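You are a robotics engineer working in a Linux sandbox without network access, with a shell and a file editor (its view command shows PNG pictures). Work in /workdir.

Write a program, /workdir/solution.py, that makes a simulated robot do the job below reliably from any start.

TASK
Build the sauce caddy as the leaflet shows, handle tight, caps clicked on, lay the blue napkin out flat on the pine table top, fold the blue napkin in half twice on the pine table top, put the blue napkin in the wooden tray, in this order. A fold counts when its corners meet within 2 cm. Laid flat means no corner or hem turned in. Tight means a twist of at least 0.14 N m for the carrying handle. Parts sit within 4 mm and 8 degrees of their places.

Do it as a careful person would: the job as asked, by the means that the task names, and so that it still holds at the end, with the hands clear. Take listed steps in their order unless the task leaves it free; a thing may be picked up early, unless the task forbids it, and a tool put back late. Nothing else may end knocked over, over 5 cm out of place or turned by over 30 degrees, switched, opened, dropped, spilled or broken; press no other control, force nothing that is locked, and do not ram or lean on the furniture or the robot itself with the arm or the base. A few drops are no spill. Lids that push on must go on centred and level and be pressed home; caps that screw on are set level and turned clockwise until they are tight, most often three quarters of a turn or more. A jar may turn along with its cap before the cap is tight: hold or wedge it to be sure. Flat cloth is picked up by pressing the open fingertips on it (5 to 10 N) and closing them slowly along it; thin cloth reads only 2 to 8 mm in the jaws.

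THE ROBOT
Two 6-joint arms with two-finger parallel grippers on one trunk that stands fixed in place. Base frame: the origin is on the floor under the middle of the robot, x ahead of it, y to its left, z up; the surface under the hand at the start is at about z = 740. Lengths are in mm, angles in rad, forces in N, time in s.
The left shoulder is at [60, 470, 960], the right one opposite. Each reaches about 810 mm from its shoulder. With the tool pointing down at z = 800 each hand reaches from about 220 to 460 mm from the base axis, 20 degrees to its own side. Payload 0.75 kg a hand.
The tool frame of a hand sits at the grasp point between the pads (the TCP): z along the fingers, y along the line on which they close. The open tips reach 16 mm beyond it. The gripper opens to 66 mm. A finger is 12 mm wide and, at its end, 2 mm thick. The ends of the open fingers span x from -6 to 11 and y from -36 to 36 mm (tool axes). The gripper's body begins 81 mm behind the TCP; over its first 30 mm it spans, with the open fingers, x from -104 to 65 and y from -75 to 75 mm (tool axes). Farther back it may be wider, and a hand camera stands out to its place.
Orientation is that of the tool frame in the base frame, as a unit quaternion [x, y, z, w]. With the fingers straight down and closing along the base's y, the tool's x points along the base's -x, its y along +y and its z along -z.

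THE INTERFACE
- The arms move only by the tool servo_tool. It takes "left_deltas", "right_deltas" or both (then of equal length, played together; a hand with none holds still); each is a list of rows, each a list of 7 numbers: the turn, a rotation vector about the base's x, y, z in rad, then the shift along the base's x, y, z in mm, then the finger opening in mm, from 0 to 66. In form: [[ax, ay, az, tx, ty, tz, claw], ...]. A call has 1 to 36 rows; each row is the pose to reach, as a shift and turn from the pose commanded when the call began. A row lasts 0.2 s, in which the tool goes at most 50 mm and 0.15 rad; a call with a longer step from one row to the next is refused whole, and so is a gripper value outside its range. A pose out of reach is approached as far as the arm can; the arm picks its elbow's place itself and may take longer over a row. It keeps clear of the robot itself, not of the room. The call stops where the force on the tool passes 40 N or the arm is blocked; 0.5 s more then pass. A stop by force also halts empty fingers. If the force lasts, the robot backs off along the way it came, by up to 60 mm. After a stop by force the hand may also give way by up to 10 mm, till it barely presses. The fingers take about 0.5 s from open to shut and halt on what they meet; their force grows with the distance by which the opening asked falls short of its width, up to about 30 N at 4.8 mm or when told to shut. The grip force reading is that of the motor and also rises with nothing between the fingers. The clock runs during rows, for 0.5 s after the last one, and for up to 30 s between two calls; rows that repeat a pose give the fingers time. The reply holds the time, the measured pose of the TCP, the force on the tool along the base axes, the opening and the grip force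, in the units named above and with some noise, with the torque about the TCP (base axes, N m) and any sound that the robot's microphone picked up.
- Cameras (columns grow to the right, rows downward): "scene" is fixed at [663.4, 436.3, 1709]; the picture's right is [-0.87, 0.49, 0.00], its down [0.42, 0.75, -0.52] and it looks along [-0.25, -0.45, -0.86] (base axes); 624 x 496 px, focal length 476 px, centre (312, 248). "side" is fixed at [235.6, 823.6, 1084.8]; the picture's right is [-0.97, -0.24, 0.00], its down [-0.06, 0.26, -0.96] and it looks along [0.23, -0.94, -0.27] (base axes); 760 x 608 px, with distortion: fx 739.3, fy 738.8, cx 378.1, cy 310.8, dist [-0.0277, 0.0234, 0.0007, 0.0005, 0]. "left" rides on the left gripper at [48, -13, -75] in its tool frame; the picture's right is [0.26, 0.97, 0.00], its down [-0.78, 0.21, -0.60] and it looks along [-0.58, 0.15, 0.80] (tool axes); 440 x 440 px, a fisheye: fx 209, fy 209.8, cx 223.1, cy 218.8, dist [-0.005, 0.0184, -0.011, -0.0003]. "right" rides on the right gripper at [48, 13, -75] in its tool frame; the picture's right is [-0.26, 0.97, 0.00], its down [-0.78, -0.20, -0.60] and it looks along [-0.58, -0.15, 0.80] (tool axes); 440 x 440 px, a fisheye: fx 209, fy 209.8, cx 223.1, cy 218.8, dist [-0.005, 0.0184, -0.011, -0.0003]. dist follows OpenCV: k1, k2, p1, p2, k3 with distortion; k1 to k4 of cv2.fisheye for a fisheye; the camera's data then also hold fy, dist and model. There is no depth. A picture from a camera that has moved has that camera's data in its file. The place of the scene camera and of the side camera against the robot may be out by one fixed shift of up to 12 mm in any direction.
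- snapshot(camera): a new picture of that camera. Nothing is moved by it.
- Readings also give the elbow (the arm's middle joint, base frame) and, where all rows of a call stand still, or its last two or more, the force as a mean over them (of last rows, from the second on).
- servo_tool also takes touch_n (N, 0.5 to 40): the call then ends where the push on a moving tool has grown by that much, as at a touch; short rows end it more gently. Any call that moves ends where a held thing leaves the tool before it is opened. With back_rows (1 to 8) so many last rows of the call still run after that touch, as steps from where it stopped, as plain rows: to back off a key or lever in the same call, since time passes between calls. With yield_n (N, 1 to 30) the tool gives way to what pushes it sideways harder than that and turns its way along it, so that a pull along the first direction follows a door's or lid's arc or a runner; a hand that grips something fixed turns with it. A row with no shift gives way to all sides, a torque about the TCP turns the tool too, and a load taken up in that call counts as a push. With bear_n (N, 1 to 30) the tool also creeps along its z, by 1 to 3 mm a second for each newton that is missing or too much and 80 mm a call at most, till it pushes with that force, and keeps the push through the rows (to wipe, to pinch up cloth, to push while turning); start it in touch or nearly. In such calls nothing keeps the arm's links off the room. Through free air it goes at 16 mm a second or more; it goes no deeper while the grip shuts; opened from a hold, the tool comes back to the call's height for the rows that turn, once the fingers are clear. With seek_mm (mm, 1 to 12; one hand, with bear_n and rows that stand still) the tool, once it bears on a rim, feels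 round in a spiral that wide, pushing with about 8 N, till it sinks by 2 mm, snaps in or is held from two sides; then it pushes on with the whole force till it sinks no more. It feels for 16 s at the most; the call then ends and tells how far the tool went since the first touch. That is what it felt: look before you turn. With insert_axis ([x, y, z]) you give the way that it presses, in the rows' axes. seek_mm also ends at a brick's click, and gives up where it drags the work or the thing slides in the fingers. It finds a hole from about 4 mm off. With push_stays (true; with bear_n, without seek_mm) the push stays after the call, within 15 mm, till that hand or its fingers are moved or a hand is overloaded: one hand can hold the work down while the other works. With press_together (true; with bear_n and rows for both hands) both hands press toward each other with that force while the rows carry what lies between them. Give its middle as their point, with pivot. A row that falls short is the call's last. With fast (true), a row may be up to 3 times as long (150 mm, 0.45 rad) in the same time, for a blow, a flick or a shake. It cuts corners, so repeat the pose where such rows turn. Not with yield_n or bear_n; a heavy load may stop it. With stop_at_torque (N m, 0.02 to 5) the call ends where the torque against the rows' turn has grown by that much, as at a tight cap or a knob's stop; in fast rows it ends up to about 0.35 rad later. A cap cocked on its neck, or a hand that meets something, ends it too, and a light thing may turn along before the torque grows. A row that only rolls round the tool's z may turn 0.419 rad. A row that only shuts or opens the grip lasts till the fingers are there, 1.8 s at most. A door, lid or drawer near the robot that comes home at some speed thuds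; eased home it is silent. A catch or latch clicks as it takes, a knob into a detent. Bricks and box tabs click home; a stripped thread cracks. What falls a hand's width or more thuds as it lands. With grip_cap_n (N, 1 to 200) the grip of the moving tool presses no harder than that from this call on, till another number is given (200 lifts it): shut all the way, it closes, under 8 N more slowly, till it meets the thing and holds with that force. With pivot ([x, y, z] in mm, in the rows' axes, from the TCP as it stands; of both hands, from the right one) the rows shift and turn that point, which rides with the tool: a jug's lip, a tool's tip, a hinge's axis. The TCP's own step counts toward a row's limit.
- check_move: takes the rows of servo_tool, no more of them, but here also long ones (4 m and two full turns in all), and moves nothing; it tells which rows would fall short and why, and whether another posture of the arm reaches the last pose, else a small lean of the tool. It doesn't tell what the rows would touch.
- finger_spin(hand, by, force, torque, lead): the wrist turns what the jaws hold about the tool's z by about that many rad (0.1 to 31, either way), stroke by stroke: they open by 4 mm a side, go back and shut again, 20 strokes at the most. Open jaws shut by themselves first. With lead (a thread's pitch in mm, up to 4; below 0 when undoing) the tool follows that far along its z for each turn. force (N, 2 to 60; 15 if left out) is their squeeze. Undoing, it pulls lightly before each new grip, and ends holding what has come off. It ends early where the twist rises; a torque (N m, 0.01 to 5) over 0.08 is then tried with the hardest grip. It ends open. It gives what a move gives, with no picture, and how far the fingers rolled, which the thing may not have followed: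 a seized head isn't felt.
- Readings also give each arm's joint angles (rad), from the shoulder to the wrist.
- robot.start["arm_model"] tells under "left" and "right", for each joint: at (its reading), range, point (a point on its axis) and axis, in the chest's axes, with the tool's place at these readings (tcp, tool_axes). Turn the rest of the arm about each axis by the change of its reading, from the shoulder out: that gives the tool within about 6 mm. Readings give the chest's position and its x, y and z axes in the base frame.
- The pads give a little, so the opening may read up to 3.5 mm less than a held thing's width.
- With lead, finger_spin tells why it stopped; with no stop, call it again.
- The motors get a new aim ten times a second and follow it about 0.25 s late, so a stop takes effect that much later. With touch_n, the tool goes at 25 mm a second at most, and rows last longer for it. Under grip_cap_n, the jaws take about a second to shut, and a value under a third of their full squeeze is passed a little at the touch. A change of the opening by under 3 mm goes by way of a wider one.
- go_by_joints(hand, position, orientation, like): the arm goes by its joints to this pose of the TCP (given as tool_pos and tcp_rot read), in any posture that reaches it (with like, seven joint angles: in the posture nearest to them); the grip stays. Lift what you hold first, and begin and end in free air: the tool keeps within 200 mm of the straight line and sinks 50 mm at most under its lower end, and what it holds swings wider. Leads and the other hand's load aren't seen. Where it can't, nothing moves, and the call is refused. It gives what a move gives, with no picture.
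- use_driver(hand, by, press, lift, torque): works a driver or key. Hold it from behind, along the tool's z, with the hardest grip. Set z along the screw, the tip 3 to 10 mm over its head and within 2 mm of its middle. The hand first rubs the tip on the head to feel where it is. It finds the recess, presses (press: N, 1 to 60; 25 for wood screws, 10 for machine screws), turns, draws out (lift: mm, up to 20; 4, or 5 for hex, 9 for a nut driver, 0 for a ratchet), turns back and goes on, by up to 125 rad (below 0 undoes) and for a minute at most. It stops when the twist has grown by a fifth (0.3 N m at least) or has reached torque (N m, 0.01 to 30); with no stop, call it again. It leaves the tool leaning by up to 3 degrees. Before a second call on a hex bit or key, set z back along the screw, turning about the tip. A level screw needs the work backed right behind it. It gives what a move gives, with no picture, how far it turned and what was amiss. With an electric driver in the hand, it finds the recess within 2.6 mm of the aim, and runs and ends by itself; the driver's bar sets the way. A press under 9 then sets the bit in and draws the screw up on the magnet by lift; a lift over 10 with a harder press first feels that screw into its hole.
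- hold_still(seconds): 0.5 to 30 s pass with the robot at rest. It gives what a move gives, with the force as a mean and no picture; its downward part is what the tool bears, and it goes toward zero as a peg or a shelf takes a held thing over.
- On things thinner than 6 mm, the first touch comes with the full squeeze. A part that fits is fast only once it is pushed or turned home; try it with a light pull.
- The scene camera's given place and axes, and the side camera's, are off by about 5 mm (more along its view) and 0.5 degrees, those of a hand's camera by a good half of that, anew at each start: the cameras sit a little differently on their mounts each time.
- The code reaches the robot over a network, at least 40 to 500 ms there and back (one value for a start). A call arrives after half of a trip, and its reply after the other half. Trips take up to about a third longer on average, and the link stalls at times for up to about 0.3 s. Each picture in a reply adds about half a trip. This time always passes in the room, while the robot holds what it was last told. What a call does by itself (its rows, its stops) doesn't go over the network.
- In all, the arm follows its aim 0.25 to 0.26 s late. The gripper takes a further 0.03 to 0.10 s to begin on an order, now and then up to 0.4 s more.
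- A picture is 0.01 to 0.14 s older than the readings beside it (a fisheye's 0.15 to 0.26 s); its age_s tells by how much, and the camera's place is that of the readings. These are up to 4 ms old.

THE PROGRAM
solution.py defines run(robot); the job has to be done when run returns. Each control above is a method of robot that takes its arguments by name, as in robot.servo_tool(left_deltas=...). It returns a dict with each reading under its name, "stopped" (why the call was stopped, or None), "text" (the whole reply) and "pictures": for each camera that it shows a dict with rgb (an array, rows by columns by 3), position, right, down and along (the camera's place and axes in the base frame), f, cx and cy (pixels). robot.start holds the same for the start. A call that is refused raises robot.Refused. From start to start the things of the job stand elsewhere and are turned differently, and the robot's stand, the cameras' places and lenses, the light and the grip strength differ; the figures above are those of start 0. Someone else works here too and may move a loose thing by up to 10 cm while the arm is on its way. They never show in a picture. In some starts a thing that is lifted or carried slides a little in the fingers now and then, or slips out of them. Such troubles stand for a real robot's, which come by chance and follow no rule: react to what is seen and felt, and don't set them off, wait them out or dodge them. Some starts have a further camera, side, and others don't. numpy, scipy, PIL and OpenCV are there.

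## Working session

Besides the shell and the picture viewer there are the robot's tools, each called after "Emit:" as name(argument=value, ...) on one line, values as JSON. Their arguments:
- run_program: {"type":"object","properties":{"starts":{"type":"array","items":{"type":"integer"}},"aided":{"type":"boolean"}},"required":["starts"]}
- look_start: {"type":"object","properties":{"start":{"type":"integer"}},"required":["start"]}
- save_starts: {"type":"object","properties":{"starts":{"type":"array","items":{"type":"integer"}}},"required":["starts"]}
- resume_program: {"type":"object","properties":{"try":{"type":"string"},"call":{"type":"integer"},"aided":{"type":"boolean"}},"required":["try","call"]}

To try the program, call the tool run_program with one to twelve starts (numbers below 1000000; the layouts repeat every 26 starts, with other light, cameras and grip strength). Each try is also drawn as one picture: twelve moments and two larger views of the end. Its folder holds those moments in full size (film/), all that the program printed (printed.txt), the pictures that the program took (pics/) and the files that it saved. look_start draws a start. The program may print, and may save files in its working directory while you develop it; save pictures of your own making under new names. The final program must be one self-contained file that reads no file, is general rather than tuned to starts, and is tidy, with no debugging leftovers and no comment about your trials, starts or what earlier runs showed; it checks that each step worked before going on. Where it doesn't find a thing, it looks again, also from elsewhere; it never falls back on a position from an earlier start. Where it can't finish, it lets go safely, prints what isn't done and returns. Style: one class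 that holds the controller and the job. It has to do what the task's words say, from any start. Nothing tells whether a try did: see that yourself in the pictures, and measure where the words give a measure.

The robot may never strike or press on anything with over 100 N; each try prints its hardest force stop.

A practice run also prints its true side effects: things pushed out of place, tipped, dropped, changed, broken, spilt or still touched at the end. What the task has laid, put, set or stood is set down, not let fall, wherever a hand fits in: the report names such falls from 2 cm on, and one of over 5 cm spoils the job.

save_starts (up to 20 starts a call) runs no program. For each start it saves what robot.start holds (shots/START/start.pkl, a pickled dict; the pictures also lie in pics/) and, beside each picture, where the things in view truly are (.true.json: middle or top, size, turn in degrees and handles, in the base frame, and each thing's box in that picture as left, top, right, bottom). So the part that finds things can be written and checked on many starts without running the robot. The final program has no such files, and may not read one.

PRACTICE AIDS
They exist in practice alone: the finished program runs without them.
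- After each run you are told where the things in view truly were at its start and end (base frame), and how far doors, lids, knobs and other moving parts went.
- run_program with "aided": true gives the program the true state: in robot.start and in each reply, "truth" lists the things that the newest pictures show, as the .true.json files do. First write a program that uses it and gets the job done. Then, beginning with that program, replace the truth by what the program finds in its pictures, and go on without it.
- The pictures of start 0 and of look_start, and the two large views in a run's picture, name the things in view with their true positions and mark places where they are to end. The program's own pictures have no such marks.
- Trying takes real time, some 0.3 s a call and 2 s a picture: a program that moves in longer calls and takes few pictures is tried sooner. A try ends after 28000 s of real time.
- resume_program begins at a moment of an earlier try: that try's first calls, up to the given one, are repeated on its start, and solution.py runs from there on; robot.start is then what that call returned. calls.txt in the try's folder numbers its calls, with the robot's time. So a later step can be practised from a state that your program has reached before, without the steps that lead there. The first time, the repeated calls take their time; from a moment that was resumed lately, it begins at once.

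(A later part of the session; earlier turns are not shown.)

```bash
cd /workdir; cat src/85_napkin.py
```

```text
    # ------------------------------------------------------------ handling cloth

    def fingertips(self, hand):
        pos, rot = self.tool(hand)
        return pos + rot @ FINGERTIP

    def upright(self, hand):
        """The tool's rotation, were it to point straight down."""
        return pointing(bearing(self.tool(hand)[1][:, 1]) - np.pi / 2)

    def leaning(self, hand, point, rot):
        """The tool's pose with its fingertips at a point, leaning out as far as reach demands."""
        axis, spare = unit(np.cross(point - SHOULDER[hand], UP)), .3 * ramp(point[2] - TABLE, 130, 250)
        for lean in np.arange(0, 1.65, .04):
            leant = turn(axis * lean) @ rot
            pose = point - leant @ FINGERTIP, leant
            q = self.joints_for(hand, pose)
            if q[1] < JOINT_HIGH[1] - .01 and q[2] > JOINT_LOW[2] + .15 + spare * ramp(q[4], .3, .8):
                break
        return pose

    def lead(self, ways, speed=.6, rest=1, **options):
        """Leads fingertips along ways of (point, rotation); tells whether all got there with cloth."""
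        tracks = {}
        for hand, way in ways.items():
            start = (self.fingertips(hand), self.tool(hand)[1])
            tracks[hand] = self.line(hand, [self.leaning(hand, *pose) for a, b in zip([start, *way], way)
                                            for pose in between(a, b, 3)])
        if self.apart(tracks) > min(0, self.apart({hand: track[:1] for hand, track in tracks.items()}) - 10):
            self.follow(tracks, speed, rest, **options)
        return self.holds(ways) and all(norm(self.fingertips(hand) - way[-1][0]) < 35
                                        for hand, way in ways.items())

    def lift(self, hands, height, speed=.6):
        return self.lead({hand: [(self.fingertips(hand) + UP * height, self.tool(hand)[1])]
                          for hand in hands}, speed)

    def holds(self, hands):
        return all(self.gap(hand) > .5 and self.arms[hand].gap == 0 for hand in hands)

    def look_past_arms(self, name):
        """A view in which the arms and the caddy are masked."""
        view = self.isolate(self.look(name), self.things['table'])
        for hand in set(HANDS) - {name}:
            centres, radii = self.arm_spheres(hand, [self.joints(hand)])
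            sizes = (radii + 12) * view.focal[0] / norm(centres[0] - view.pos)
            for pixel, size in zip(np.clip(project(view, centres[0]), -2000, 2000), sizes):
                for mask in (view.free, view.real):
                    cv2.circle(mask, pixel.astype(int).tolist(), int(size) + 1, 0, -1)
        return view

    def view_napkin(self):
        """The napkin's outline, as the fixed camera and both hands see it from above."""
        for _ in range(4):
            poses, near = {}, self.napkin
            for hand in HANDS:
                place = np.array([np.clip(near[0], 340, 400), near[1] + 230 * SIDE[hand], TABLE + 240])
                poses[hand] = self.leaning(hand, place, pointing(-1.4 * SIDE[hand], .55))
                self.arms[hand].gap = OPEN
            self.swing_to(poses, rest=2)
            views = [self.look_past_arms(name) for name in ('scene', *HANDS)]
            outline = cloth_outline(views, at_height(near, TABLE + 2), 300, 450, 2)
            self.recheck(views, self.things['tray'])
            self.draw('view', views, outline)
            if outline is None:
                views = self.overview() + self.sweep()
                outline = cloth_outline(views, self.things['table'].pos + UP * 2, 350, 700, 5)
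            if outline is not None:
                self.napkin = outline.mean(0)
                if norm(self.napkin - near) < 130 and len(views) == 3:
                    return outline
        raise RuntimeError('the napkin is not to be found')

    def pinch_options(self, hand, spot, turning):
        """Costs and poses for setting the fingertips on a spot and turning afterward, the best first."""
        if distance_to(self.things['tray'], spot.pos) < spot.width / 2 + 12:
            return []
        poses, penalties = [], []
        for step, tilt in product(range(24), (0, .15, .3, .5, .7, .9, -.15, -.3, -.5, -.7, -.9)):
            heading = bearing(spot.across) + np.pi / 2 + step * np.pi / 12
            pos, rot = pinch_pose(spot.pos, pointing(heading, tilt))
            poses.append((pos, rot))
            q = self.joints_for(hand, (pos, rot))
            penalties.append(spot.strict * abs(wrap(step * np.pi / 12, np.pi)) + 1.5 * abs(tilt)
                             + 5 * ramp(abs(q[5]), 1.6, 2.6) + 3 * ramp(q[1], 1.16, 1.2)
                             + 9 * ramp(abs(wrap(heading + turning + spot.spin + .8 * SIDE[hand])), 2, 2.5)
                             + 5 * ramp(pos[0] - rot[0, 2] * HAND_LENGTH, 260, 220))
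        cost = self.awkwardness(hand, poses, OPEN, HOVER) + penalties
        return [(cost[i], poses[i]) for i in np.argsort(cost)[:25] if np.isfinite(cost[i])]

    def pinch_poses(self, spots):
        """The cost of getting at these spots, one for each hand named, and the poses for it."""
        best, turning = (np.inf, None), 0.
        if len(spots) == 2 and spots['left'].width > 1:
            turning = np.pi / 2 - bearing(spots['left'].pos - spots['right'].pos)
        for choice in product(*[self.pinch_options(hand, spot, turning) for hand, spot in spots.items()]):
            cost, poses = sum(c[0] for c in choice), dict(zip(spots, (c[1] for c in choice)))
            if cost < best[0]:
                room = self.apart({hand: [self.joints_for(hand, pose)] for hand, pose in poses.items()})
                cost += 3 * np.exp(-room / 25) if room > 20 else np.inf
            if cost < best[0]:
                best = (cost, poses)
        return best

    def share_out(self, *spots):
        """The cost of getting at one spot or two, and which hand is to take which."""
        choices = [dict(zip(hands, spots)) for hands in permutations(HANDS)]
        costs = [self.pinch_poses(choice)[0] for choice in choices]
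        return min(costs), choices[np.argmin(costs)]

    def hover(self, spots):
        """Brings the hands to just above their spots; tells whether they can get there."""
        _, poses = self.pinch_poses(spots)
        if poses is None:
            return False
        for hand in set(HANDS) - set(spots):
            self.park(hand)
        for hand, spot in spots.items():
            self.arms[hand].gap = spot.width
            spot.rot = turn(np.cross(spot.across, UP) * spot.dip) @ poses[hand][1]
        self.swing_to({hand: self.overhead(hand, pose, TABLE + 130) for hand, pose in poses.items()})
        self.follow({hand: self.line(hand, [raised(pose, 45)]) for hand, pose in poses.items()}, .6, rest=2)
        return all(norm(self.tool(hand)[0] - raised(pose, 45)[0]) < 25 for hand, pose in poses.items())

    def aim(self, spots):
        """Corrects the spots by what each hand sees from just above; tells whether the cloth is there."""
        for hand, spot in spots.items():
            middle = at_height(spot.tip + spot.inward * 15, TABLE + 3)
            outline = cloth_outline([self.look_past_arms(hand)], middle, 36, 36, 1)
            if outline is None:
                return False
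            depths = outline @ spot.inward
            cap = outline[depths < depths.min() + 14].mean(0)
            shift = at_height(cap - spot.inward * (cap @ spot.inward - depths.min() + 1) - spot.tip, 0)
            self.say('AIM', hand, shift.round(1), round(shift @ spot.inward, 1), 'dip', round(spot.rot[2, 1] * np.sign(spot.rot[:, 1] @ spot.across), 2), spot.width, spot.depth)
            if norm(shift) > 30:
                return False
            spot.pos, spot.tip = spot.pos + shift, spot.tip + shift
        return True

    def touch_down(self, spots, force):
        for hand, spot in spots.items():
            self.settle(hand, raised(pinch_pose(spot.pos, spot.rot), 8), 2.)
        self.stay(spots, 6, **bearing_down(force))

    def pinch(self, spots):
        """Presses the fingertips on the cloth, level, shuts them along it and lifts a little."""
        self.touch_down(spots, 8)
        for _ in range(2):
            closing = {hand: self.tool(hand)[1][:, 1] for hand in spots}
            self.send({hand: [(np.zeros(3), turn(np.cross(UP, y) * (y[2] - spots[hand].rot[2, 1])))] * 3
                       for hand, y in closing.items()}, **bearing_down(8))
        self.say('LANDED', {hand: [*(self.fingertips(hand) - spot.pos).round(1).tolist(), round(float(dip_of(spot, self.tool(hand)[1])), 3)] for hand, spot in spots.items()})
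        self.slide_fingers(spots, 0., {hand: np.r_[np.cross(spot.across, UP) * spot.roll, spot.anchor / 2]
                                       for hand, spot in spots.items()}, **bearing_down(8))
        self.say('SHUT', {hand: [*(self.fingertips(hand) - spot.pos).round(1).tolist(), round(float(dip_of(spot, self.tool(hand)[1])), 3)] for hand, spot in spots.items()})
        return self.lift(spots, 15, .3)

    def take(self, spots):
        """Pinches the cloth up; a hand that misses it tries again, wider and at another slant."""
        if not self.hover(spots):
            return False
        missing = spots
        for slant in (.02, -.04, .03, 0):
            if not self.aim(missing):
                return False
            self.pinch(missing)
            self.say('NIP', [(spot.roll, spot.width, self.holds([hand])) for hand, spot in missing.items()])
            missing = {hand: spot for hand, spot in spots.items() if not self.holds([hand])}
            if not missing:
                return True
            for hand, spot in missing.items():
                self.arms[hand].gap = spot.width = min(spot.width + 7, OPEN)
                spot.pos, spot.roll = spot.pos + spot.anchor * 4, .007 - spot.roll
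                spot.rot = turn(np.cross(spot.across, UP) * slant) @ spot.rot
            self.lead({hand: [(at_height(spot.pos, TABLE + 45), spot.rot)] for hand, spot in missing.items()}, rest=3)
        return False

    def release(self, hands, drifts=None):
        self.slide_fingers(hands, 30., drifts)
        self.lift(hands, 100, .4)

    def give_up_hold(self):
        """Lowers whatever cloth a hand still holds onto the table, and lets go of it."""
        holding = [hand for hand in HANDS if self.holds([hand])]
        if len(holding) == 1 and self.fingertips(*holding)[2] > TABLE + 110:
            self.arms[OTHER[holding[0]]].gap = OPEN
            self.park(OTHER[holding[0]])
            self.trail(*holding)
        if holding:
            self.lead({hand: [(at_height(self.fingertips(hand), TABLE + 15), self.tool(hand)[1])]
                       for hand in holding})
            self.slide_fingers(holding, 40.)
        for hand in HANDS:
            if self.fingertips(hand)[2] < TABLE + 80:
                self.lift([hand], 100)

    # ------------------------------------------------------------ laying the napkin flat

    def choose_bench(self):
        """The middle of a free patch of table, within reach of both hands, to spread the napkin on."""
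        table, tray, leaflet = (self.things[name] for name in ('table', 'tray', 'leaflet'))
        places = grid((420, 0, TABLE), 30, 300, 5)
        patches = places[:, None] + grid(np.zeros(3), NAPKIN / 2, NAPKIN / 2, 30)
        room = np.minimum(room_among([table, leaflet], patches) - 20, room_among([leaflet, tray], patches) - 35)
        wish = (400, min(0, table.pos[1] + 130), TABLE)
        return places[(norm(places - wish) - 10 * np.minimum(room.min(1), 0)).argmin()]

    def trail(self, hand):
        """Lets the cloth hang from one hand, and draws it out along the table."""
        def way(*stations):
            return {hand: [(np.array([390, first + (last - first) * share, TABLE + z]), pointing(-1.3 * SIDE[hand]))
                           for share, z in stations]}

        first = np.clip(self.bench[1] + (-170 if hand == 'left' else 230), -200, 200)
        last = np.clip(first + 410 * SIDE[hand], self.bench[1] - 140, self.things['caddy'].pos[1] - 210)
        return (self.lift([hand], 150, 1.) and self.lead(way((0, 400)), 1., rest=4)
                and self.lead(way((.4, 290), (.88, 65))) and self.lead(way((.95, 30), (1, 10))))

    def hang_out(self, place):
        """Raises the cloth with both hands and brings them side by side, leaning apart as need be."""
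        chord = self.fingertips('left') - self.fingertips('right')
        start = (self.fingertips('right') + chord / 2, rot_z(bearing(chord) - np.pi / 2))
        end, ways = (place + UP * 335, np.eye(3)), {}
        for lean in (.2, .4, .6, .8):
            holds = {hand: (np.array([0, SIDE[hand] * norm(chord) / 2, 0]),
                            rot_x(-lean * SIDE[hand]) @ start[1].T @ self.upright(hand)) for hand in HANDS}
            if self.apart({hand: [self.joints_for(hand, self.leaning(hand, *compose(raised(end, -300), hold)))]
                           for hand, hold in holds.items()}) > 25:
                break
        for hand, hold in holds.items():
            now = compose(invert(start), (self.fingertips(hand), self.tool(hand)[1]))
            ways[hand] = list(map(compose, between(start, end, 4), between(now, hold, 4)))
        return self.lead(ways) and {hand: hold[1] for hand, hold in holds.items()}

    def span(self):
        return norm(self.fingertips('left') - self.fingertips('right'))

    def tauten(self, force=3):
        """Draws the hands apart until the cloth between them is taut."""
        for hand in HANDS * 2:
            before = self.span()
            self.stay([hand], 14, bear_n=force, insert_axis=[0, SIDE[hand], 0])
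            if self.span() < before + 12 or not self.holds(HANDS):
                break
        self.hang('taut')

    def spread(self, sense):
        """Lets the cloth hang taut between both hands; lays it out toward the robot, or away at -1."""
        def ways(*stations):
            return {hand: [(np.array([x, self.bench[1] + SIDE[hand] * self.span() / 2, TABLE + z]), rot)
                           for x, z in stations] for hand, rot in rots.items()}

        rots = self.lift(HANDS, 120) and self.hang_out(self.bench)
        if not rots:
            return False
        self.tauten()
        depth = np.interp(self.span(), (180, 255, 380), (310, 280, 210))
        first, last = np.clip(self.bench[0] + sense * 230, 190, 640), self.bench[0] - sense * 126 + 6
        return (self.lead(ways((first, depth + 30)), rest=4)
                and self.lead(ways(*[(first + (last - first) * share, z)
                                     for share, z in ((.03, depth + 12), (.26, depth - 35), (.92, 20), (1, 6))])))

    def take_by_hem(self, outline, least, turn_over):
        """Spreads the cloth by the ends of what looks most like a hem; tells whether there was one."""
        for pair in likely_hems(outline, self.crease)[:4]:
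            cost, spots = self.share_out(*[corner_spot(*ends) for ends in permutations(pair.ends)])
            self.say('PAIR', round(pair.score, 2), [c.pos[:2].round().tolist() for c in pair.ends], cost)
            if pair.score > least and cost < 16:
                break
        else:
            return False
        chord = spots['left'].pos - spots['right'].pos
        sense = np.sign((outline.mean(0) - spots['right'].pos) @ np.cross(chord, UP))
        if turn_over is None:
            turn_over = sense > 0 and self.crease < self.bench[0]
        self.crease = np.inf
        self.say('OVER', turn_over)
        if self.take(spots) and self.spread(-sense if turn_over else sense):
            self.napkin, self.crease = self.bench, self.fingertips('left')[0]
            if turn_over:
                self.uncurl(dict.fromkeys(HANDS, sense * FAR * 22), 4)
            else:
                self.release(HANDS)
        return True

    def take_by_tip(self, outline):
        """Trails the cloth by a corner that sticks far out."""
        self.crease = np.inf
        for corner in sorted(corners_of(outline), key=lambda c: 30 * c.angle - norm(c.pos - outline.mean(0))):
            cost, spots = self.share_out(corner_spot(corner))
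            if cost < 8:
                if self.take(spots) and self.trail(*spots):
                    self.napkin = self.bench
                    self.release(spots)
                return
        raise RuntimeError('no hand can get at the napkin')

    def smooth_corners(self, spots):
        """Pins the cloth with one finger, and strokes its corner flat with the other."""
        if self.hover(spots):
            self.touch_down(spots, 6)
            closing = {hand: self.tool(hand)[1][:, 1] for hand in spots}
            drifts = {hand: np.r_[0, 0, 0, P['drift'] * y * np.sign(y @ spots[hand].across)]
                      for hand, y in closing.items()}
            self.slide_fingers(spots, max(spot.stroke for spot in spots.values()), drifts, **bearing_down(6))
            self.lift(spots, 80)
            self.hang('smoothed')

    def lay_flat(self):
        """Takes the napkin up and lays it out anew until it lies flat; gives its corners."""
        self.crease, before, tolerance = np.inf, 0., 13.5
        for attempt in range(18):
            outline, turn_over = self.view_napkin(), None
            self.bench = self.choose_bench()
            share = area(outline) / NAPKIN ** 2
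            self.say('FLAW', unevenness(outline), sides_of(quadrangle(outline)).round(), chamfers(outline).round(), share)
            if share > .8:
                turn_over = False
            if share > .8 and norm((self.napkin - self.bench) * (1.7, 1, 0)) < 70:
                for hem in (-FAR, FAR):
                    self.smooth_corners({hand: stroke_spot(outline, hem, LEFT * SIDE[hand]) for hand in HANDS})
                outline = self.view_napkin()
                self.say('FLAW', unevenness(outline), sides_of(quadrangle(outline)).round(), chamfers(outline).round())
                if unevenness(outline) < tolerance:
                    return quadrangle(outline)
                turn_over, tolerance = chamfers(outline).max() > 17, min(tolerance + 1, 17)
            stuck = self.crease < np.inf and share < min(.5, 1.05 * before)
            if stuck or not self.take_by_hem(outline, .3 if attempt else 1.5, turn_over):
                self.take_by_tip(outline)
            self.give_up_hold()
            before = share
        raise RuntimeError('the napkin would not lie flat')

    # ------------------------------------------------------------ folding and putting away

    def fold(self, corners, bite, thickness):
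        """Takes the far corners up and turns them over onto the near ones."""
        def ways(*stations):
            ends = {hand: inside(targets[hand], inset, inset) for hand, inset in insets.items()}
            chord = ends['left'] - ends['right']
            excess = unit(chord) * max(norm(chord) - span, 0)
            ends = {hand: end - excess * (SIDE[hand] - (span < HALVED)) / 2 for hand, end in ends.items()}
            return {hand: [(at_height(start + (ends[hand] - start) * share, TABLE + z),
                            rot_x(-SIDE[hand] * .25 * ramp(span, 200, 120) * ramp(z, -5, 50))
                            @ rot_z(spots[hand].spin * min(1, 1.2 * share)) @ spots[hand].rot)
                           for share, z in stations] for hand, start in starts.items()}

        spots = {hand: fold_spot(corner_of(corners, FAR, LEFT * SIDE[hand]), bite) for hand in HANDS}
        targets = {hand: corner_of(corners, -FAR, LEFT * SIDE[hand]) for hand in HANDS}
        if not self.take(spots):
            return False
        self.hang('held')
        starts = {hand: self.fingertips(hand) for hand in HANDS}
        insets = {hand: .62 * (spot.width - 5) for hand, spot in spots.items()}
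        width = max(norm(spots['left'].tip - spots['right'].tip), norm(targets['left'].pos - targets['right'].pos) - 4)
        span = width - sum(insets.values())
        if not self.lead(ways((.08, 50), (.25, 90), (.5, 108)), .4, rest=2):
            return False
        self.hang('up')
        self.measure_corners(targets.values())
        if not (self.lead(ways((.7, 88), (.9, 48), (.98, 24)), .35, rest=2)
                and self.lead(ways((1, thickness + 3)), .3)):
            return False
        self.hang('down')
        self.uncurl({hand: -inward_of(target) * (spots[hand].width - 5) for hand, target in targets.items()}, thickness)
        self.hang('off')
        self.napkin = corners.mean(0) - FAR * HALVED / 2
        return True

    def uncurl(self, tips, height):
        """Lets go of corners that were turned over, and brushes their curled tips out along these vectors."""
        self.slide_fingers(tips, 40.)
        self.hang('open')
        self.lead({hand: [(at_height(self.fingertips(hand) + unit(tip) * way, TABLE + height), self.tool(hand)[1])
                          for way in (8, norm(tip) + P['beyond'])] for hand, tip in tips.items()}, .25)
        self.hang('wiped')
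        if P['iron']:
            self.stay(tips, 7, **bearing_down(5))
            self.hang('pressed')
        self.lift(tips, 100, .4)

    def fold_across(self, corners):
        return self.fold(corners, P['bite1'], 5)

    def view_corners(self, corners):
        """Close views of corners from their open side, one for each hand named."""
        ways = {hand: [(corner.pos - inward_of(corner) * 40 + UP * z, pointing(bearing(inward_of(corner))))
                       for z in (110, 28)] for hand, corner in corners.items()}
        for hand in ways:
            self.arms[hand].gap = OPEN
        self.swing_to({hand: self.leaning(hand, *way[0]) for hand, way in ways.items()})
        self.lead(ways, rest=3)
        views = [self.look_past_arms(hand) for hand in ways]
        self.say('CLOSE', list(ways))
        self.lift(ways, 80)
        return views

    def measure_corners(self, corners):
        """Fits corners of the cloth to what the cameras see; gives the least share of edge found in place."""
        views = [self.look_past_arms(name) for name in ('scene', *HANDS)]
        return min([self.measure(views, corner, [0, 0, .06, 25, 25, 0], reaches=(40, 25, 14, 8, 5))
                    for corner in corners])

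    def fold_along(self, corners):
        if np.ptp(corners[:, 1]) > np.ptp(corners[:, 0]):
            self.swivel(corners)
            corners = quadrangle(self.view_napkin())
        return self.fold(corners, P['bite2'], 9)

    def swivel(self, corners):
        """Slides the napkin round by a quarter turn under the fingertips."""
        spots = {hand: press_spot(inside(corner_of(corners, -FAR * SIDE[hand], LEFT * SIDE[hand]), 32, 32))
                 for hand in HANDS}
        if not self.hover(spots):
            return
        self.touch_down(spots, 3)
        start = (corners.mean(0), corner_of(corners, FAR, LEFT).rot)
        way = between(start, (at_height(self.bench, start[0][2]), rot_z(-np.pi / 2)), 4)
        self.lead({hand: [compose(pose, compose(invert(start), (self.fingertips(hand), self.upright(hand))))
                          for pose in way] for hand in HANDS}, .4, **bearing_down(3))
        self.hang('swivelled')
        self.lift(HANDS, 80)
        self.napkin = self.bench

    def draw_into_tray(self, corners):
        """Takes the folded napkin by its closed corner and draws it, low, over a corner of the tray."""
        hand, back = 'right', corner_of(corners, FAR, -LEFT)
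        self.find_tray()
        tray, spot = self.things['tray'], fold_spot(back, P['bite3'])
        entry = least_turned(tray.rot @ rot_z(np.pi / 4), rot_z(bearing(tray.pos - self.bench - FAR * 60)))[:, 0]
        spot.spin = wrap(bearing(entry) - bearing(-spot.inward))
        if not self.take({hand: spot}):
            return False
        self.hang('held')
        start, rim = at_height(self.fingertips(hand), TABLE), tray.pos - entry * 120
        curve = CubicHermiteSpline((0, 1), (start, rim), norm(rim - start) * np.array([-spot.inward, entry]))
        hold = rot_z(-bearing(-spot.inward)) @ self.upright(hand)
        way = [(curve(t) + UP * min(P['high'], 300 * t), rot_z(bearing(curve(t, 1))) @ hold) for t in np.linspace(0, 1, 9)[1:]]
        if not self.lead({hand: way}, .4):
            return False
        self.hang('rim')
        if not self.lead({hand: [(tray.pos + UP * (P['high'] + 10), way[-1][1])]}, .3):
            return False
        self.hang('mid')
        if not self.lead({hand: [(tray.pos + entry * x + UP * z, way[-1][1]) for x, z in ((50, 55), (72, 18))]}, .3):
            return False
        self.hang('down')
        self.release([hand], {hand: np.r_[0, 0, 0, -entry / 2]})
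        self.hang('laid')
        self.napkin = tray.pos
        return True

    def find_tray(self):
        """Measures the tray anew; gives the views of it."""
        tray = self.things['tray']
        for _ in range(3):
            if tray.pos is None:
                self.locate(tray)
            close = self.look_at(tray.pos, grid(tray.pos + UP * 270, 120, 120, 60))
            views = [self.look_past_arms('scene')] + close
            if self.recheck(views, tray):
                return views
            tray.pos = None
        raise RuntimeError('the tray is not to be found')

    def view_in_tray(self):
        """The napkin's outline if it lies wholly in the tray, else None."""
        view, tray = self.find_tray()[-1], self.things['tray']
        outline = cloth_outline([view], tray.pos + UP * 10, 250, 250, 2)
        self.draw('tray', [view], outline)
        if outline is None or abs((outline - tray.pos) @ tray.rot).max() > BOX['tray'][0] - 4:
            return None
        return outline

    def put_napkin_away(self):
        """Goes from step to step as each is seen to have worked, and back if the napkin is upset."""
        steps = [(self.fold_across, FLAT), (self.fold_along, HALVED), (self.draw_into_tray, HALVED)]
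        self.heap = np.zeros((0, 3))
        for _ in range(5):
            self.steps_done = 1
            corners, size = self.lay_flat(), (FLAT, FLAT)
            self.steps_done = 2
            for _ in range(8):
                step, length = steps[self.steps_done - 2]
                self.say('STEP', step.__name__)
                step(corners)
                self.give_up_hold()
                stowed = self.view_in_tray() if step == self.draw_into_tray else None
                outline = self.view_napkin() if stowed is None else stowed
                corners = quadrangle(outline)
                self.say('FLAW', flaw(outline, HALVED, length), sides_of(corners).round())
                if flaw(outline, HALVED, length) < 40 and (step != self.draw_into_tray or stowed is not None):
                    self.steps_done, size = self.steps_done + 1, (HALVED, length)
                elif flaw(outline, *size) > 13:
                    break
                if self.steps_done == len(STEPS):
                    return
        raise RuntimeError('the napkin would not stay neatly folded')

    # ------------------------------------------------------------ the job

    def free_hands(self):
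        """Sets down whatever the hands hold, and takes them out of the way."""
        for hand, arm in self.arms.items():
            if arm.load is not None and arm.load.kind == 'caddy':
                self.lower(hand, at_height(arm.load.pos, TABLE))
                self.let_go(hand)
            elif arm.load is not None:
                spots = self.free_spots(arm.load)
                self.set_down(hand, spots[(norm(spots - arm.load.pos) + norm(spots - SHOULDER[hand]).clip(450)).argmin()])
        self.give_up_hold()
        for hand in HANDS:
            self.park(hand)

    def attempt(self, step, *arguments):
        """Tells whether a step could be done; if not, says why and frees the hands."""
        try:
            step(*arguments)
            return True
        except (RuntimeError, self.robot.Refused) as trouble:
            print(f'Trouble: {trouble}.')
        if step != self.free_hands:
            self.attempt(self.free_hands)
        return False

    def run(self):
        if self.attempt(self.survey) and self.attempt(self.build_caddy):
            self.say('BUILT')
            self.steps_done = 1
            for step in (self.free_hands, self.put_napkin_away, self.free_hands):
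                self.attempt(step)
        print('Not done: ' + '; '.join(STEPS[self.steps_done:]) if STEPS[self.steps_done:] else 'All done.')
```

```bash
cd /workdir; cat src/10_geometry.py src/30_room.py src/50_motion.py src/99_run.py
```

```text
"""Builds the sauce caddy, then spreads the napkin, folds it twice and lays it in the tray.

Lengths are in mm and angles in rad. A pose is a position and a rotation matrix in the base
frame. The arms and cameras are calibrated against the things on the table at the start, and
every thing is looked at again just before and after it is handled.
"""
from itertools import permutations, product
from types import SimpleNamespace as Record

import cv2
import numpy as np
from scipy.interpolate import CubicHermiteSpline
from scipy.ndimage import gaussian_filter1d, minimum_filter1d
from scipy.spatial import KDTree
from scipy.spatial.transform import Rotation

FAR, LEFT, UP = np.eye(3)
TABLE = 740.
GAMMA = 1.9

STEPS = ('build the sauce caddy', 'lay the napkin flat', 'fold it in half', 'fold it in half again',
         'put it in the tray')

# The robot.
HANDS = ('left', 'right')
SIDE = {'left': 1, 'right': -1}
OTHER = {'left': 'right', 'right': 'left'}
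SHOULDER = {hand: np.array([60., 470. * SIDE[hand], 960.]) for hand in HANDS}
UPPER_ARM, CRANK, FOREARM, HAND_LENGTH = 305.94, 0.1974, 300., 199.7
JOINT_LOW = np.array([-2.9, -1.7, 0.52, -2.9, -1.7, -2.9])
JOINT_HIGH = np.array([2.9, 1.205, 2.9, 2.9, 2.08, 2.9])
STAND = np.array([130., 860.])  # The x and z of the upper front edge of what the arms stand on.
WRIST_STIFFNESS = 16.  # N m for each rad.
OPEN, HOVER = 66., 55.
FINGERTIP = np.array([3.7, 0., 16.])
TILTS = np.array([0, .15, .3, .45, .6, .7, .8, .9, 1., 1.2, 1.45, -.15, -.3, -.5])
# The inner and outer edge of the shut finger on the tool's +y side: (outward along y, tip, root).
FINGER_EDGES = [(-1, (-2.7, .15, 12), (-19.7, 5, -35)), (1, (9.35, 2.85, 12), (14.7, 14.65, -15))]
# The left hand's first views: its place, the spot it points at, its heading. The right mirrors it.
SURVEY = [(330, 540, 1090, 430, 440, -.3), (500, 600, 1040, 520, 420, -1.4),
          (540, 340, 1020, 530, 290, -2.2), (390, 380, 980, 400, 240, -.4),
          (320, 230, 1110, 450, 170, -.2), (400, 50, 1050, 500, -20, -.5),
          (410, 100, 990, 450, 190, 1.), (470, 310, 1010, 620, 300, 0.)]

# The things. Round ones are given by their outline, as (radius, height) from the foot up.
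PROFILE = {
    'bottle': [(20.5, 0), (22.5, 2), (22.5, 72), (12, 83), (12, 93.5), (10.5, 95)],
    'cap': [(15.6, 0), (15.8, 14), (5, 15), (2.3, 32)],
    'salt': [(20.5, 0), (22.5, 2), (22.5, 69), (17, 74.5), (8, 76)],
    'handle': [(12, 0), (12, 12), (6, 13), (6, 114), (10, 114), (15, 120), (15, 136), (10, 142)],
}
CYLINDERS = {'bottle': [(22.5, 0, 78), (12, 78, 95)], 'cap': [(16, 0, 14), (5, 14, 32)],
             'salt': [(22.5, 0, 76)], 'handle': [(12, 0, 12), (6, 12, 114), (15, 114, 142)]}
# Where each part is gripped: the height on it, that point's place in the tool frame, the width there.
GRASP = {'bottle': (90., (3, 0, 11), 24.), 'cap': (8., (3, 0, 11), 32.),
         'salt': (62., (3, 0, 9), 45.), 'handle': (128., (0, 0, 4), 30.)}
# The tilts at which fallen parts come to rest, and where they are gripped then.
FALLS = {'bottle': [1.571], 'cap': [1.571, 2.2], 'salt': [1.571], 'handle': [1.546]}
FALLEN_GRASP = {'bottle': (58., (3, 0, 6), 45.), 'cap': (8., (3, 0, 9), 32.),
                'salt': (56., (3, 0, 6), 45.), 'handle': (75., (3, 0, 7), 12.)}
CAP_TILTS = (-.6, .85)  # The tool's tilts at which it can set a cap on the table.
BOX = {'caddy': (68., 68., 28.), 'tray': (110., 110., 22.), 'table': (350., 700., 0.)}
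WELL_OFFSET, WELL_RADIUS, WELL_FLOOR = 36., 23.4, 8.
CAP_SEAT = 84.
NAPKIN, FLAT, HALVED = 300., 289., 145.
LEAFLET_HALF, LEAFLET_LEAN, LEAFLET_HEIGHT, LEAFLET_DEPTH = 210., 152., 265., 193.
SAUCES = ('green', 'yellow', 'red')
# The leaflet's plan, seen from above with the caddy's brass plate toward -y.
WELL_OF = {'red': (-1, 1), 'yellow': (1, 1), 'green': (-1, -1), 'white': (1, -1)}


# ---------------------------------------------------------------- geometry

def rot_x(angle):
    c, s = np.cos(angle), np.sin(angle)
    return np.array([[1., 0, 0], [0, c, -s], [0, s, c]])


def rot_y(angle):
    c, s = np.cos(angle), np.sin(angle)
    return np.array([[c, 0, s], [0, 1., 0], [-s, 0, c]])


def rot_z(angle):
    c, s = np.cos(angle), np.sin(angle)
    return np.array([[c, -s, 0], [s, c, 0], [0, 0, 1.]])


def turn(vector):
    return cv2.Rodrigues(np.array(vector, float))[0]


def turn_vector(rot):
    return Rotation.from_matrix(rot).as_rotvec()


def norm(v):
    return np.linalg.norm(v, axis=-1)


def unit(v):
    return v / (norm(v)[..., None] + 1e-9)


def bearing(v):
    return np.arctan2(v[1], v[0])


def wrap(angle, period=2 * np.pi):
    return (angle + period / 2) % period - period / 2


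def least_turned(rot, former):
    """Of the four rotations in which a square looks the same, the nearest to the former one."""
    return rot_z(wrap(bearing((rot @ former.T)[:, 0]), np.pi / 2)) @ former


def at_height(point, z):
    return np.array([point[0], point[1], z], float)


def compose(a, b):
    return a[0] + a[1] @ b[0], a[1] @ b[1]


def invert(pose):
    return -pose[0] @ pose[1], pose[1].T


def ring(radius, z, count):
    angle = np.arange(count) * 2 * np.pi / count
    return np.c_[radius * np.cos(angle), radius * np.sin(angle), np.full(count, float(z))]


def grid(centre, half_x, half_y, step):
    x, y = np.meshgrid(np.arange(-half_x, half_x + .1, step), np.arange(-half_y, half_y + .1, step))
    return np.c_[x.ravel(), y.ravel(), np.zeros(x.size)] + centre


def pointing(heading, tilt=0., spin=0.):
    """A tool that points down, tilted toward the heading, then spun about its own z."""
    return rot_z(heading) @ rot_y(np.pi - tilt) @ rot_z(spin)


def aimed(direction, heading):
    """A tool that points along the direction, with its camera looking toward the heading."""
    z = unit(direction)
    y = unit(np.cross(rot_z(heading)[:, 0], z))
    return np.c_[np.cross(y, z), y, z]


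def arm_frames(hand, q):
    """Elbow, wrist and tool rotation at the joint angles q."""
    sign = -SIDE[hand]
    upper = rot_z(sign * q[0]) @ rot_y(q[1] + CRANK)
    fore = upper @ rot_y(q[2] - CRANK)
    elbow = SHOULDER[hand] + upper[:, 2] * UPPER_ARM
    rot = fore @ rot_z(sign * q[3]) @ rot_y(q[4]) @ rot_z(sign * q[5])
    return elbow, elbow + fore[:, 2] * FOREARM, rot


def forward(hand, q):
    _, wrist, rot = arm_frames(hand, q)
    return wrist + rot[:, 2] * HAND_LENGTH, rot


def inverse(hand, pos, rot, roll=0.):
    """Joint angles for a pose, the forearm's nearest to roll; beyond reach, the stretched arm's."""
    sign = -SIDE[hand]
    wrist = pos - rot[:, 2] * HAND_LENGTH - SHOULDER[hand]
    span = norm(wrist)
    heading, pitch = bearing(wrist), np.arccos(wrist[2] / span)
    excess = UPPER_ARM ** 2 - FOREARM ** 2
    upper = pitch - np.arccos(min(1., (span ** 2 + excess) / (2 * UPPER_ARM * span)))
    fore = pitch + np.arccos(np.clip((span ** 2 - excess) / (2 * FOREARM * span), -1, 1))
    m = (rot_z(heading) @ rot_y(fore)).T @ rot
    bend = 1 if np.cos(sign * np.arctan2(m[1, 2], m[0, 2]) - roll) > 0 else -1
    return np.array([sign * heading, upper - CRANK, fore - upper + CRANK,
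                     sign * bearing(bend * m[:, 2]), bend * np.arccos(np.clip(m[2, 2], -1, 1)),
                     sign * np.arctan2(bend * m[2, 1], -bend * m[2, 0])])


def sag(q):
    """How far the joints give way under the arm's weight."""
    upper, fore = np.sin([q[1] + CRANK, q[1] + q[2]])
    return np.array([0, .019 * upper + .008 * fore, .007 * fore, 0, 0, 0])


def within_limits(q):
    return ((q > JOINT_LOW) & (q < JOINT_HIGH)).all(-1)


def between(a, b, count):
    """Evenly spaced poses after a, up to b."""
    swing = turn_vector(b[1] @ a[1].T)
    return [(a[0] + (b[0] - a[0]) * t, turn(swing * t) @ a[1])
            for t in np.arange(1, count + 1) / count]


# ---------------------------------------------------------------- room to move

def hand_spheres(hand, gap):
    """Spheres (x, y, z, radius) that cover the gripper, in the tool frame."""
    spheres = [(-12, 0, -112, 34), (-75, 0, -116, 28), (-97, 0, -116, 28), (0, 0, -150, 42),
               (0, 0, -200, 45), (53, -13 * SIDE[hand], -84, 17), (20, 0, -92, 16)]
    spheres += [(x, y * half, -90, 19) for x, half in ((0, 62), (-22, 40)) for y in np.linspace(-1, 1, 7)]
    for z, y, radius, xs in ((12, 1, 4, (0, 7)), (0, 4.5, 5, (-3, 3, 8)), (-14, 8.5, 7, (-6, 8)),
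                             (-29, 14, 11, (-9, 12)), (-48, 17, 13, (-13, 16)), (-66, 17, 13, (-14, 14))):
        spheres += [(x, side * (gap / 2 + y), z, radius) for x in xs for side in (-1, 1)]
    return np.array(spheres, float)


def thing_spheres(thing):
    if thing.kind == 'caddy':
        return np.c_[grid(UP * 22, 50, 50, 25), np.full(25, 22)]
    return np.array([(0, 0, z, radius) for radius, low, high in CYLINDERS[thing.kind]
                     for z in np.linspace(low + radius, max(low + radius, high - radius / 2), 4)])


def block_distance(excess):
    return norm(np.maximum(excess, 0)) + np.minimum(excess.max(-1), 0)


def distance_to(thing, points):
    local = (points - thing.pos) @ thing.rot
    x, y, z = np.moveaxis(local, -1, 0)
    if thing.kind == 'table':
        return BOX['table'][0] - x
    if thing.kind == 'leaflet':
        face = (z * LEAFLET_LEAN - x * LEAFLET_HEIGHT) / np.hypot(LEAFLET_LEAN, LEAFLET_HEIGHT)
        depth = np.max([face, x - LEAFLET_DEPTH, z - LEAFLET_HEIGHT], 0)
        return block_distance(np.stack([depth, abs(y) - LEAFLET_HALF], -1)) - 8
    if thing.kind == 'tray':
        half, _, top = BOX['tray']
        return block_distance(np.stack([abs(np.maximum(abs(x), abs(y)) - half + 3) - 3, z - top], -1))
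    if thing.kind == 'caddy':
        return block_distance(abs(local) - BOX['caddy'])
    return np.min([block_distance(np.stack([np.hypot(x, y) - radius, np.maximum(low - z, z - high)], -1))
                   for radius, low, high in CYLINDERS[thing.kind]], 0)


def room_among(things, points):
    """How far places on the table are from its edges and from the things."""
    return np.min([(BOX['table'] - abs(points - thing.pos))[..., :2].min(-1) - 10 if thing.kind == 'table'
                   else distance_to(thing, points + UP * 10) for thing in things if thing.pos is not None], 0)


def hull_points(thing):
    if thing.kind in BOX:
        local = np.vstack([grid(UP * z, 1, 1, .5) for z in (0, 1)]) * BOX[thing.kind]
    else:
        local = np.vstack([ring(radius, z, 12) for radius, z in PROFILE[thing.kind]])
    return local @ thing.rot.T + thing.pos


def raised(pose, height):
    return pose[0] + UP * height, pose[1]


def pinch_pose(point, rot):
    """The tool's pose with its fingertips on the table."""
    return at_height(point, TABLE + 5 * abs(rot[2, 0])) - rot @ FINGERTIP, rot


def grasp_of(thing):
    return (FALLEN_GRASP if thing.fall else GRASP)[thing.kind]


def grasp_on(thing, pose, heading, tilt):
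    """The tool's pose for gripping a round thing that has this pose."""
    height, between_pads, _ = grasp_of(thing)
    rot = pointing(heading, tilt)
    return compose(pose, (UP * height - rot @ between_pads, rot))


class Job:
    """Controls the robot and does the job. A step that can't be done raises RuntimeError."""

    def __init__(self, robot):
        self.robot = robot
        self.reading = dict(robot.start)
        self.snaps = self.steps_done = 0
        self.things = {}
        self.heap = np.zeros((0, 3))
        self.bench = self.napkin = None
        self.crease = np.inf
        self.cameras = {}
        self.arms = {}
        for name, picture in robot.start['pictures'].items():
            camera = self.cameras[name] = Record(pine=None, mount=self.camera_pose(picture))
            if name in HANDS:
                camera.mount = compose(invert(self.read_pose(name)), camera.mount)
                camera.error = unknown([.006] * 3 + [3, 3, 6])
                self.arms[name] = Record(
                    error=unknown([.025, .02, .02, .06, .04, .05, 5, 5, 5]), gap=OPEN, load=None,
                    play=np.radians([.08, .5, .4, .15, .25, .1]), slack=np.zeros(6))
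            else:
                camera.error = unknown([.009] * 3 + [8, 8, 12])

    # ------------------------------------------------------------ moving

    def call(self, control, **arguments):
        reply = getattr(self.robot, control)(**arguments)
        self.reading.update(reply)
        self.snaps += any(line.startswith('heard') and 'snap' in line for line in reply['text'].split('\n'))
        self.follow_up()
        return reply

    def read_pose(self, hand):
        return (np.array(self.reading[hand + '_tool_pos'], float),
                Rotation.from_quat(self.reading[hand + '_tcp_rot']).as_matrix())

    def gap(self, hand):
        return self.reading[hand + '_finger_gap']

    def joints(self, hand):
        return inverse(hand, *self.read_pose(hand), self.reading[hand + '_joint angles'][4])

    def joints_for(self, hand, pose, roll=0.):
        error = self.arms[hand].error.value
        return inverse(hand, pose[0] - error[6:], pose[1], roll) - error[:6]

    def tool(self, hand, joints=None):
        """Where the tool truly is, now or at these joint readings."""
        error = self.arms[hand].error.value
        pos, rot = forward(hand, (self.joints(hand) if joints is None else joints) + error[:6])
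        return pos + error[6:], rot

    def send(self, steps, **options):
        """Plays (shift, turn) steps, counted from the present command, in calls of legal size."""
        still = (np.zeros(3), np.eye(3))
        rows = {hand: [still] for hand in steps}
        for row in zip(*steps.values()):
            count = 1 + int(max(max(norm(pos - done[-1][0]) / 49.5,
                                    norm(turn_vector(rot @ done[-1][1].T)) / .148)
                                for (pos, rot), done in zip(row, rows.values())))
            for step, done in zip(row, rows.values()):
                done += between(done[-1], step, count)
        for first in range(0, max(map(len, rows.values())) - 1, 36):
            reply = self.call('servo_tool', **options, **{
                hand + '_deltas': [np.r_[turn_vector(rot @ done[first][1].T), pos - done[first][0],
                                         self.arms[hand].gap].tolist()
                                   for pos, rot in done[first + 1:first + 37]]
                for hand, done in rows.items()})
            if reply['stopped'] or 'out of reach' in reply['text']:
                return {**reply, 'stopped': reply['stopped'] or 'out of reach'}
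        return reply

    def stay(self, hands, rows, **options):
        return self.send({hand: [(np.zeros(3), np.eye(3))] * rows for hand in hands}, **options)

    def grip(self, hand, gap, **options):
        self.arms[hand].gap = gap
        return self.stay([hand], 4, **options)

    def slide_fingers(self, hands, gap, drifts=None, **options):
        """Opens or shuts the fingers slowly; for each mm that they shut, a hand turns and shifts by its drift."""
        for _ in range(4):
            count = int(max(abs(gap - self.gap(hand)) for hand in hands) / 4) + 2
            rows = {}
            for hand in hands:
                gaps = np.clip([*np.linspace(self.gap(hand), gap, count), gap, gap], 0, OPEN)
                moves = np.outer(gaps[0] - gaps[1:], drifts[hand] if drifts else np.zeros(6))
                rows[hand + '_deltas'] = np.c_[moves, gaps[:-1]].tolist()
                self.arms[hand].gap = gap
            reply = self.call('servo_tool', **rows, **options)
            if not reply['stopped'] and all(abs(self.gap(hand) - gap) < 10 for hand in hands):
                break

    def follow(self, tracks, speed=1., rest=0, **options):
        """Moves along tracks of joint angles, leading each joint by the lag that weight and friction cause."""
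        poses = [[forward(hand, q) for q in track] for hand, track in tracks.items()]
        lengths = np.max([[max(norm(b[0] - a[0]) / 36, norm(turn_vector(b[1] @ a[1].T)) / .11)
                           for a, b in zip(way, way[1:])] for way in poses], 0)
        marks = np.r_[0, np.cumsum(lengths + 1e-6)]
        time = np.linspace(0, 1, int(marks[-1] / speed) + 3)[1:]
        eased = marks[-1] * (time - .1 * np.sin(2 * np.pi * time) - .025 * np.sin(4 * np.pi * time))
        steps, before = {}, {}
        for hand, track in tracks.items():
            arm = self.arms[hand]
            before[hand], last, steps[hand] = arm.slack, track[0], []
            start = forward(hand, last - sag(last) + arm.slack * arm.play)
            for q in np.transpose([np.interp(eased, marks, joint) for joint in np.transpose(track)]):
                arm.slack = np.clip(arm.slack + (q - last) / .0015, -1, 1)
                pos, rot = forward(hand, q - sag(q) + arm.slack * arm.play)
                steps[hand].append((pos - start[0], rot @ start[1].T))
                last = q
            steps[hand] += steps[hand][-1:] * rest
        reply = self.send(steps, **options)
        if not (reply['stopped'] or options) and marks[-1] < 5:
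            for hand, track in tracks.items():
                arm = self.arms[hand]
                reversal = (arm.slack - before[hand]) * (abs(track[-1] - track[0]) > .02)
                short = np.clip(track[-1] - self.joints(hand), -.012, .012)
                arm.play = np.clip(arm.play + .07 * reversal * short, 0, .022)
        return reply

    def line(self, hand, poses, start=None):
        """The track that leads straight from pose to pose."""
        track = [self.joints(hand) if start is None else start]
        for a, b in zip([self.tool(hand, track[0]), *poses], poses):
            for pose in between(a, b, 12):
                track.append(self.joints_for(hand, pose, track[-1][3]))
        return track

    def swing(self, hand, pose):
        """The track on which all joints turn evenly to a pose."""
        return list(np.linspace(self.joints(hand), self.joints_for(hand, pose), 25))

    def move(self, hand, *poses, **options):
        return self.follow({hand: self.line(hand, poses)}, **options)

    def settle(self, hand, pose, tolerance=1.5, tries=4):
        """Moves to a pose, and on until the soft arm has really got there."""
        for _ in range(tries):
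            pos, rot = self.tool(hand)
            if (norm((pose[0] - pos) * (1, 1, .4)) < tolerance
                    and norm(turn_vector(pose[1] @ rot.T)) < .015 * tolerance):
                return True
            if self.move(hand, pose, speed=.5, rest=1)['stopped']:
                break
        return False

    def empty_hands(self):
        return [hand for hand in HANDS if self.arms[hand].gap > 0]

    def rest_pose(self, hand):
        return np.array([290., 600. * SIDE[hand], 1060.]), pointing(.3 * SIDE[hand])


def run(robot):
    Job(robot).run()
```

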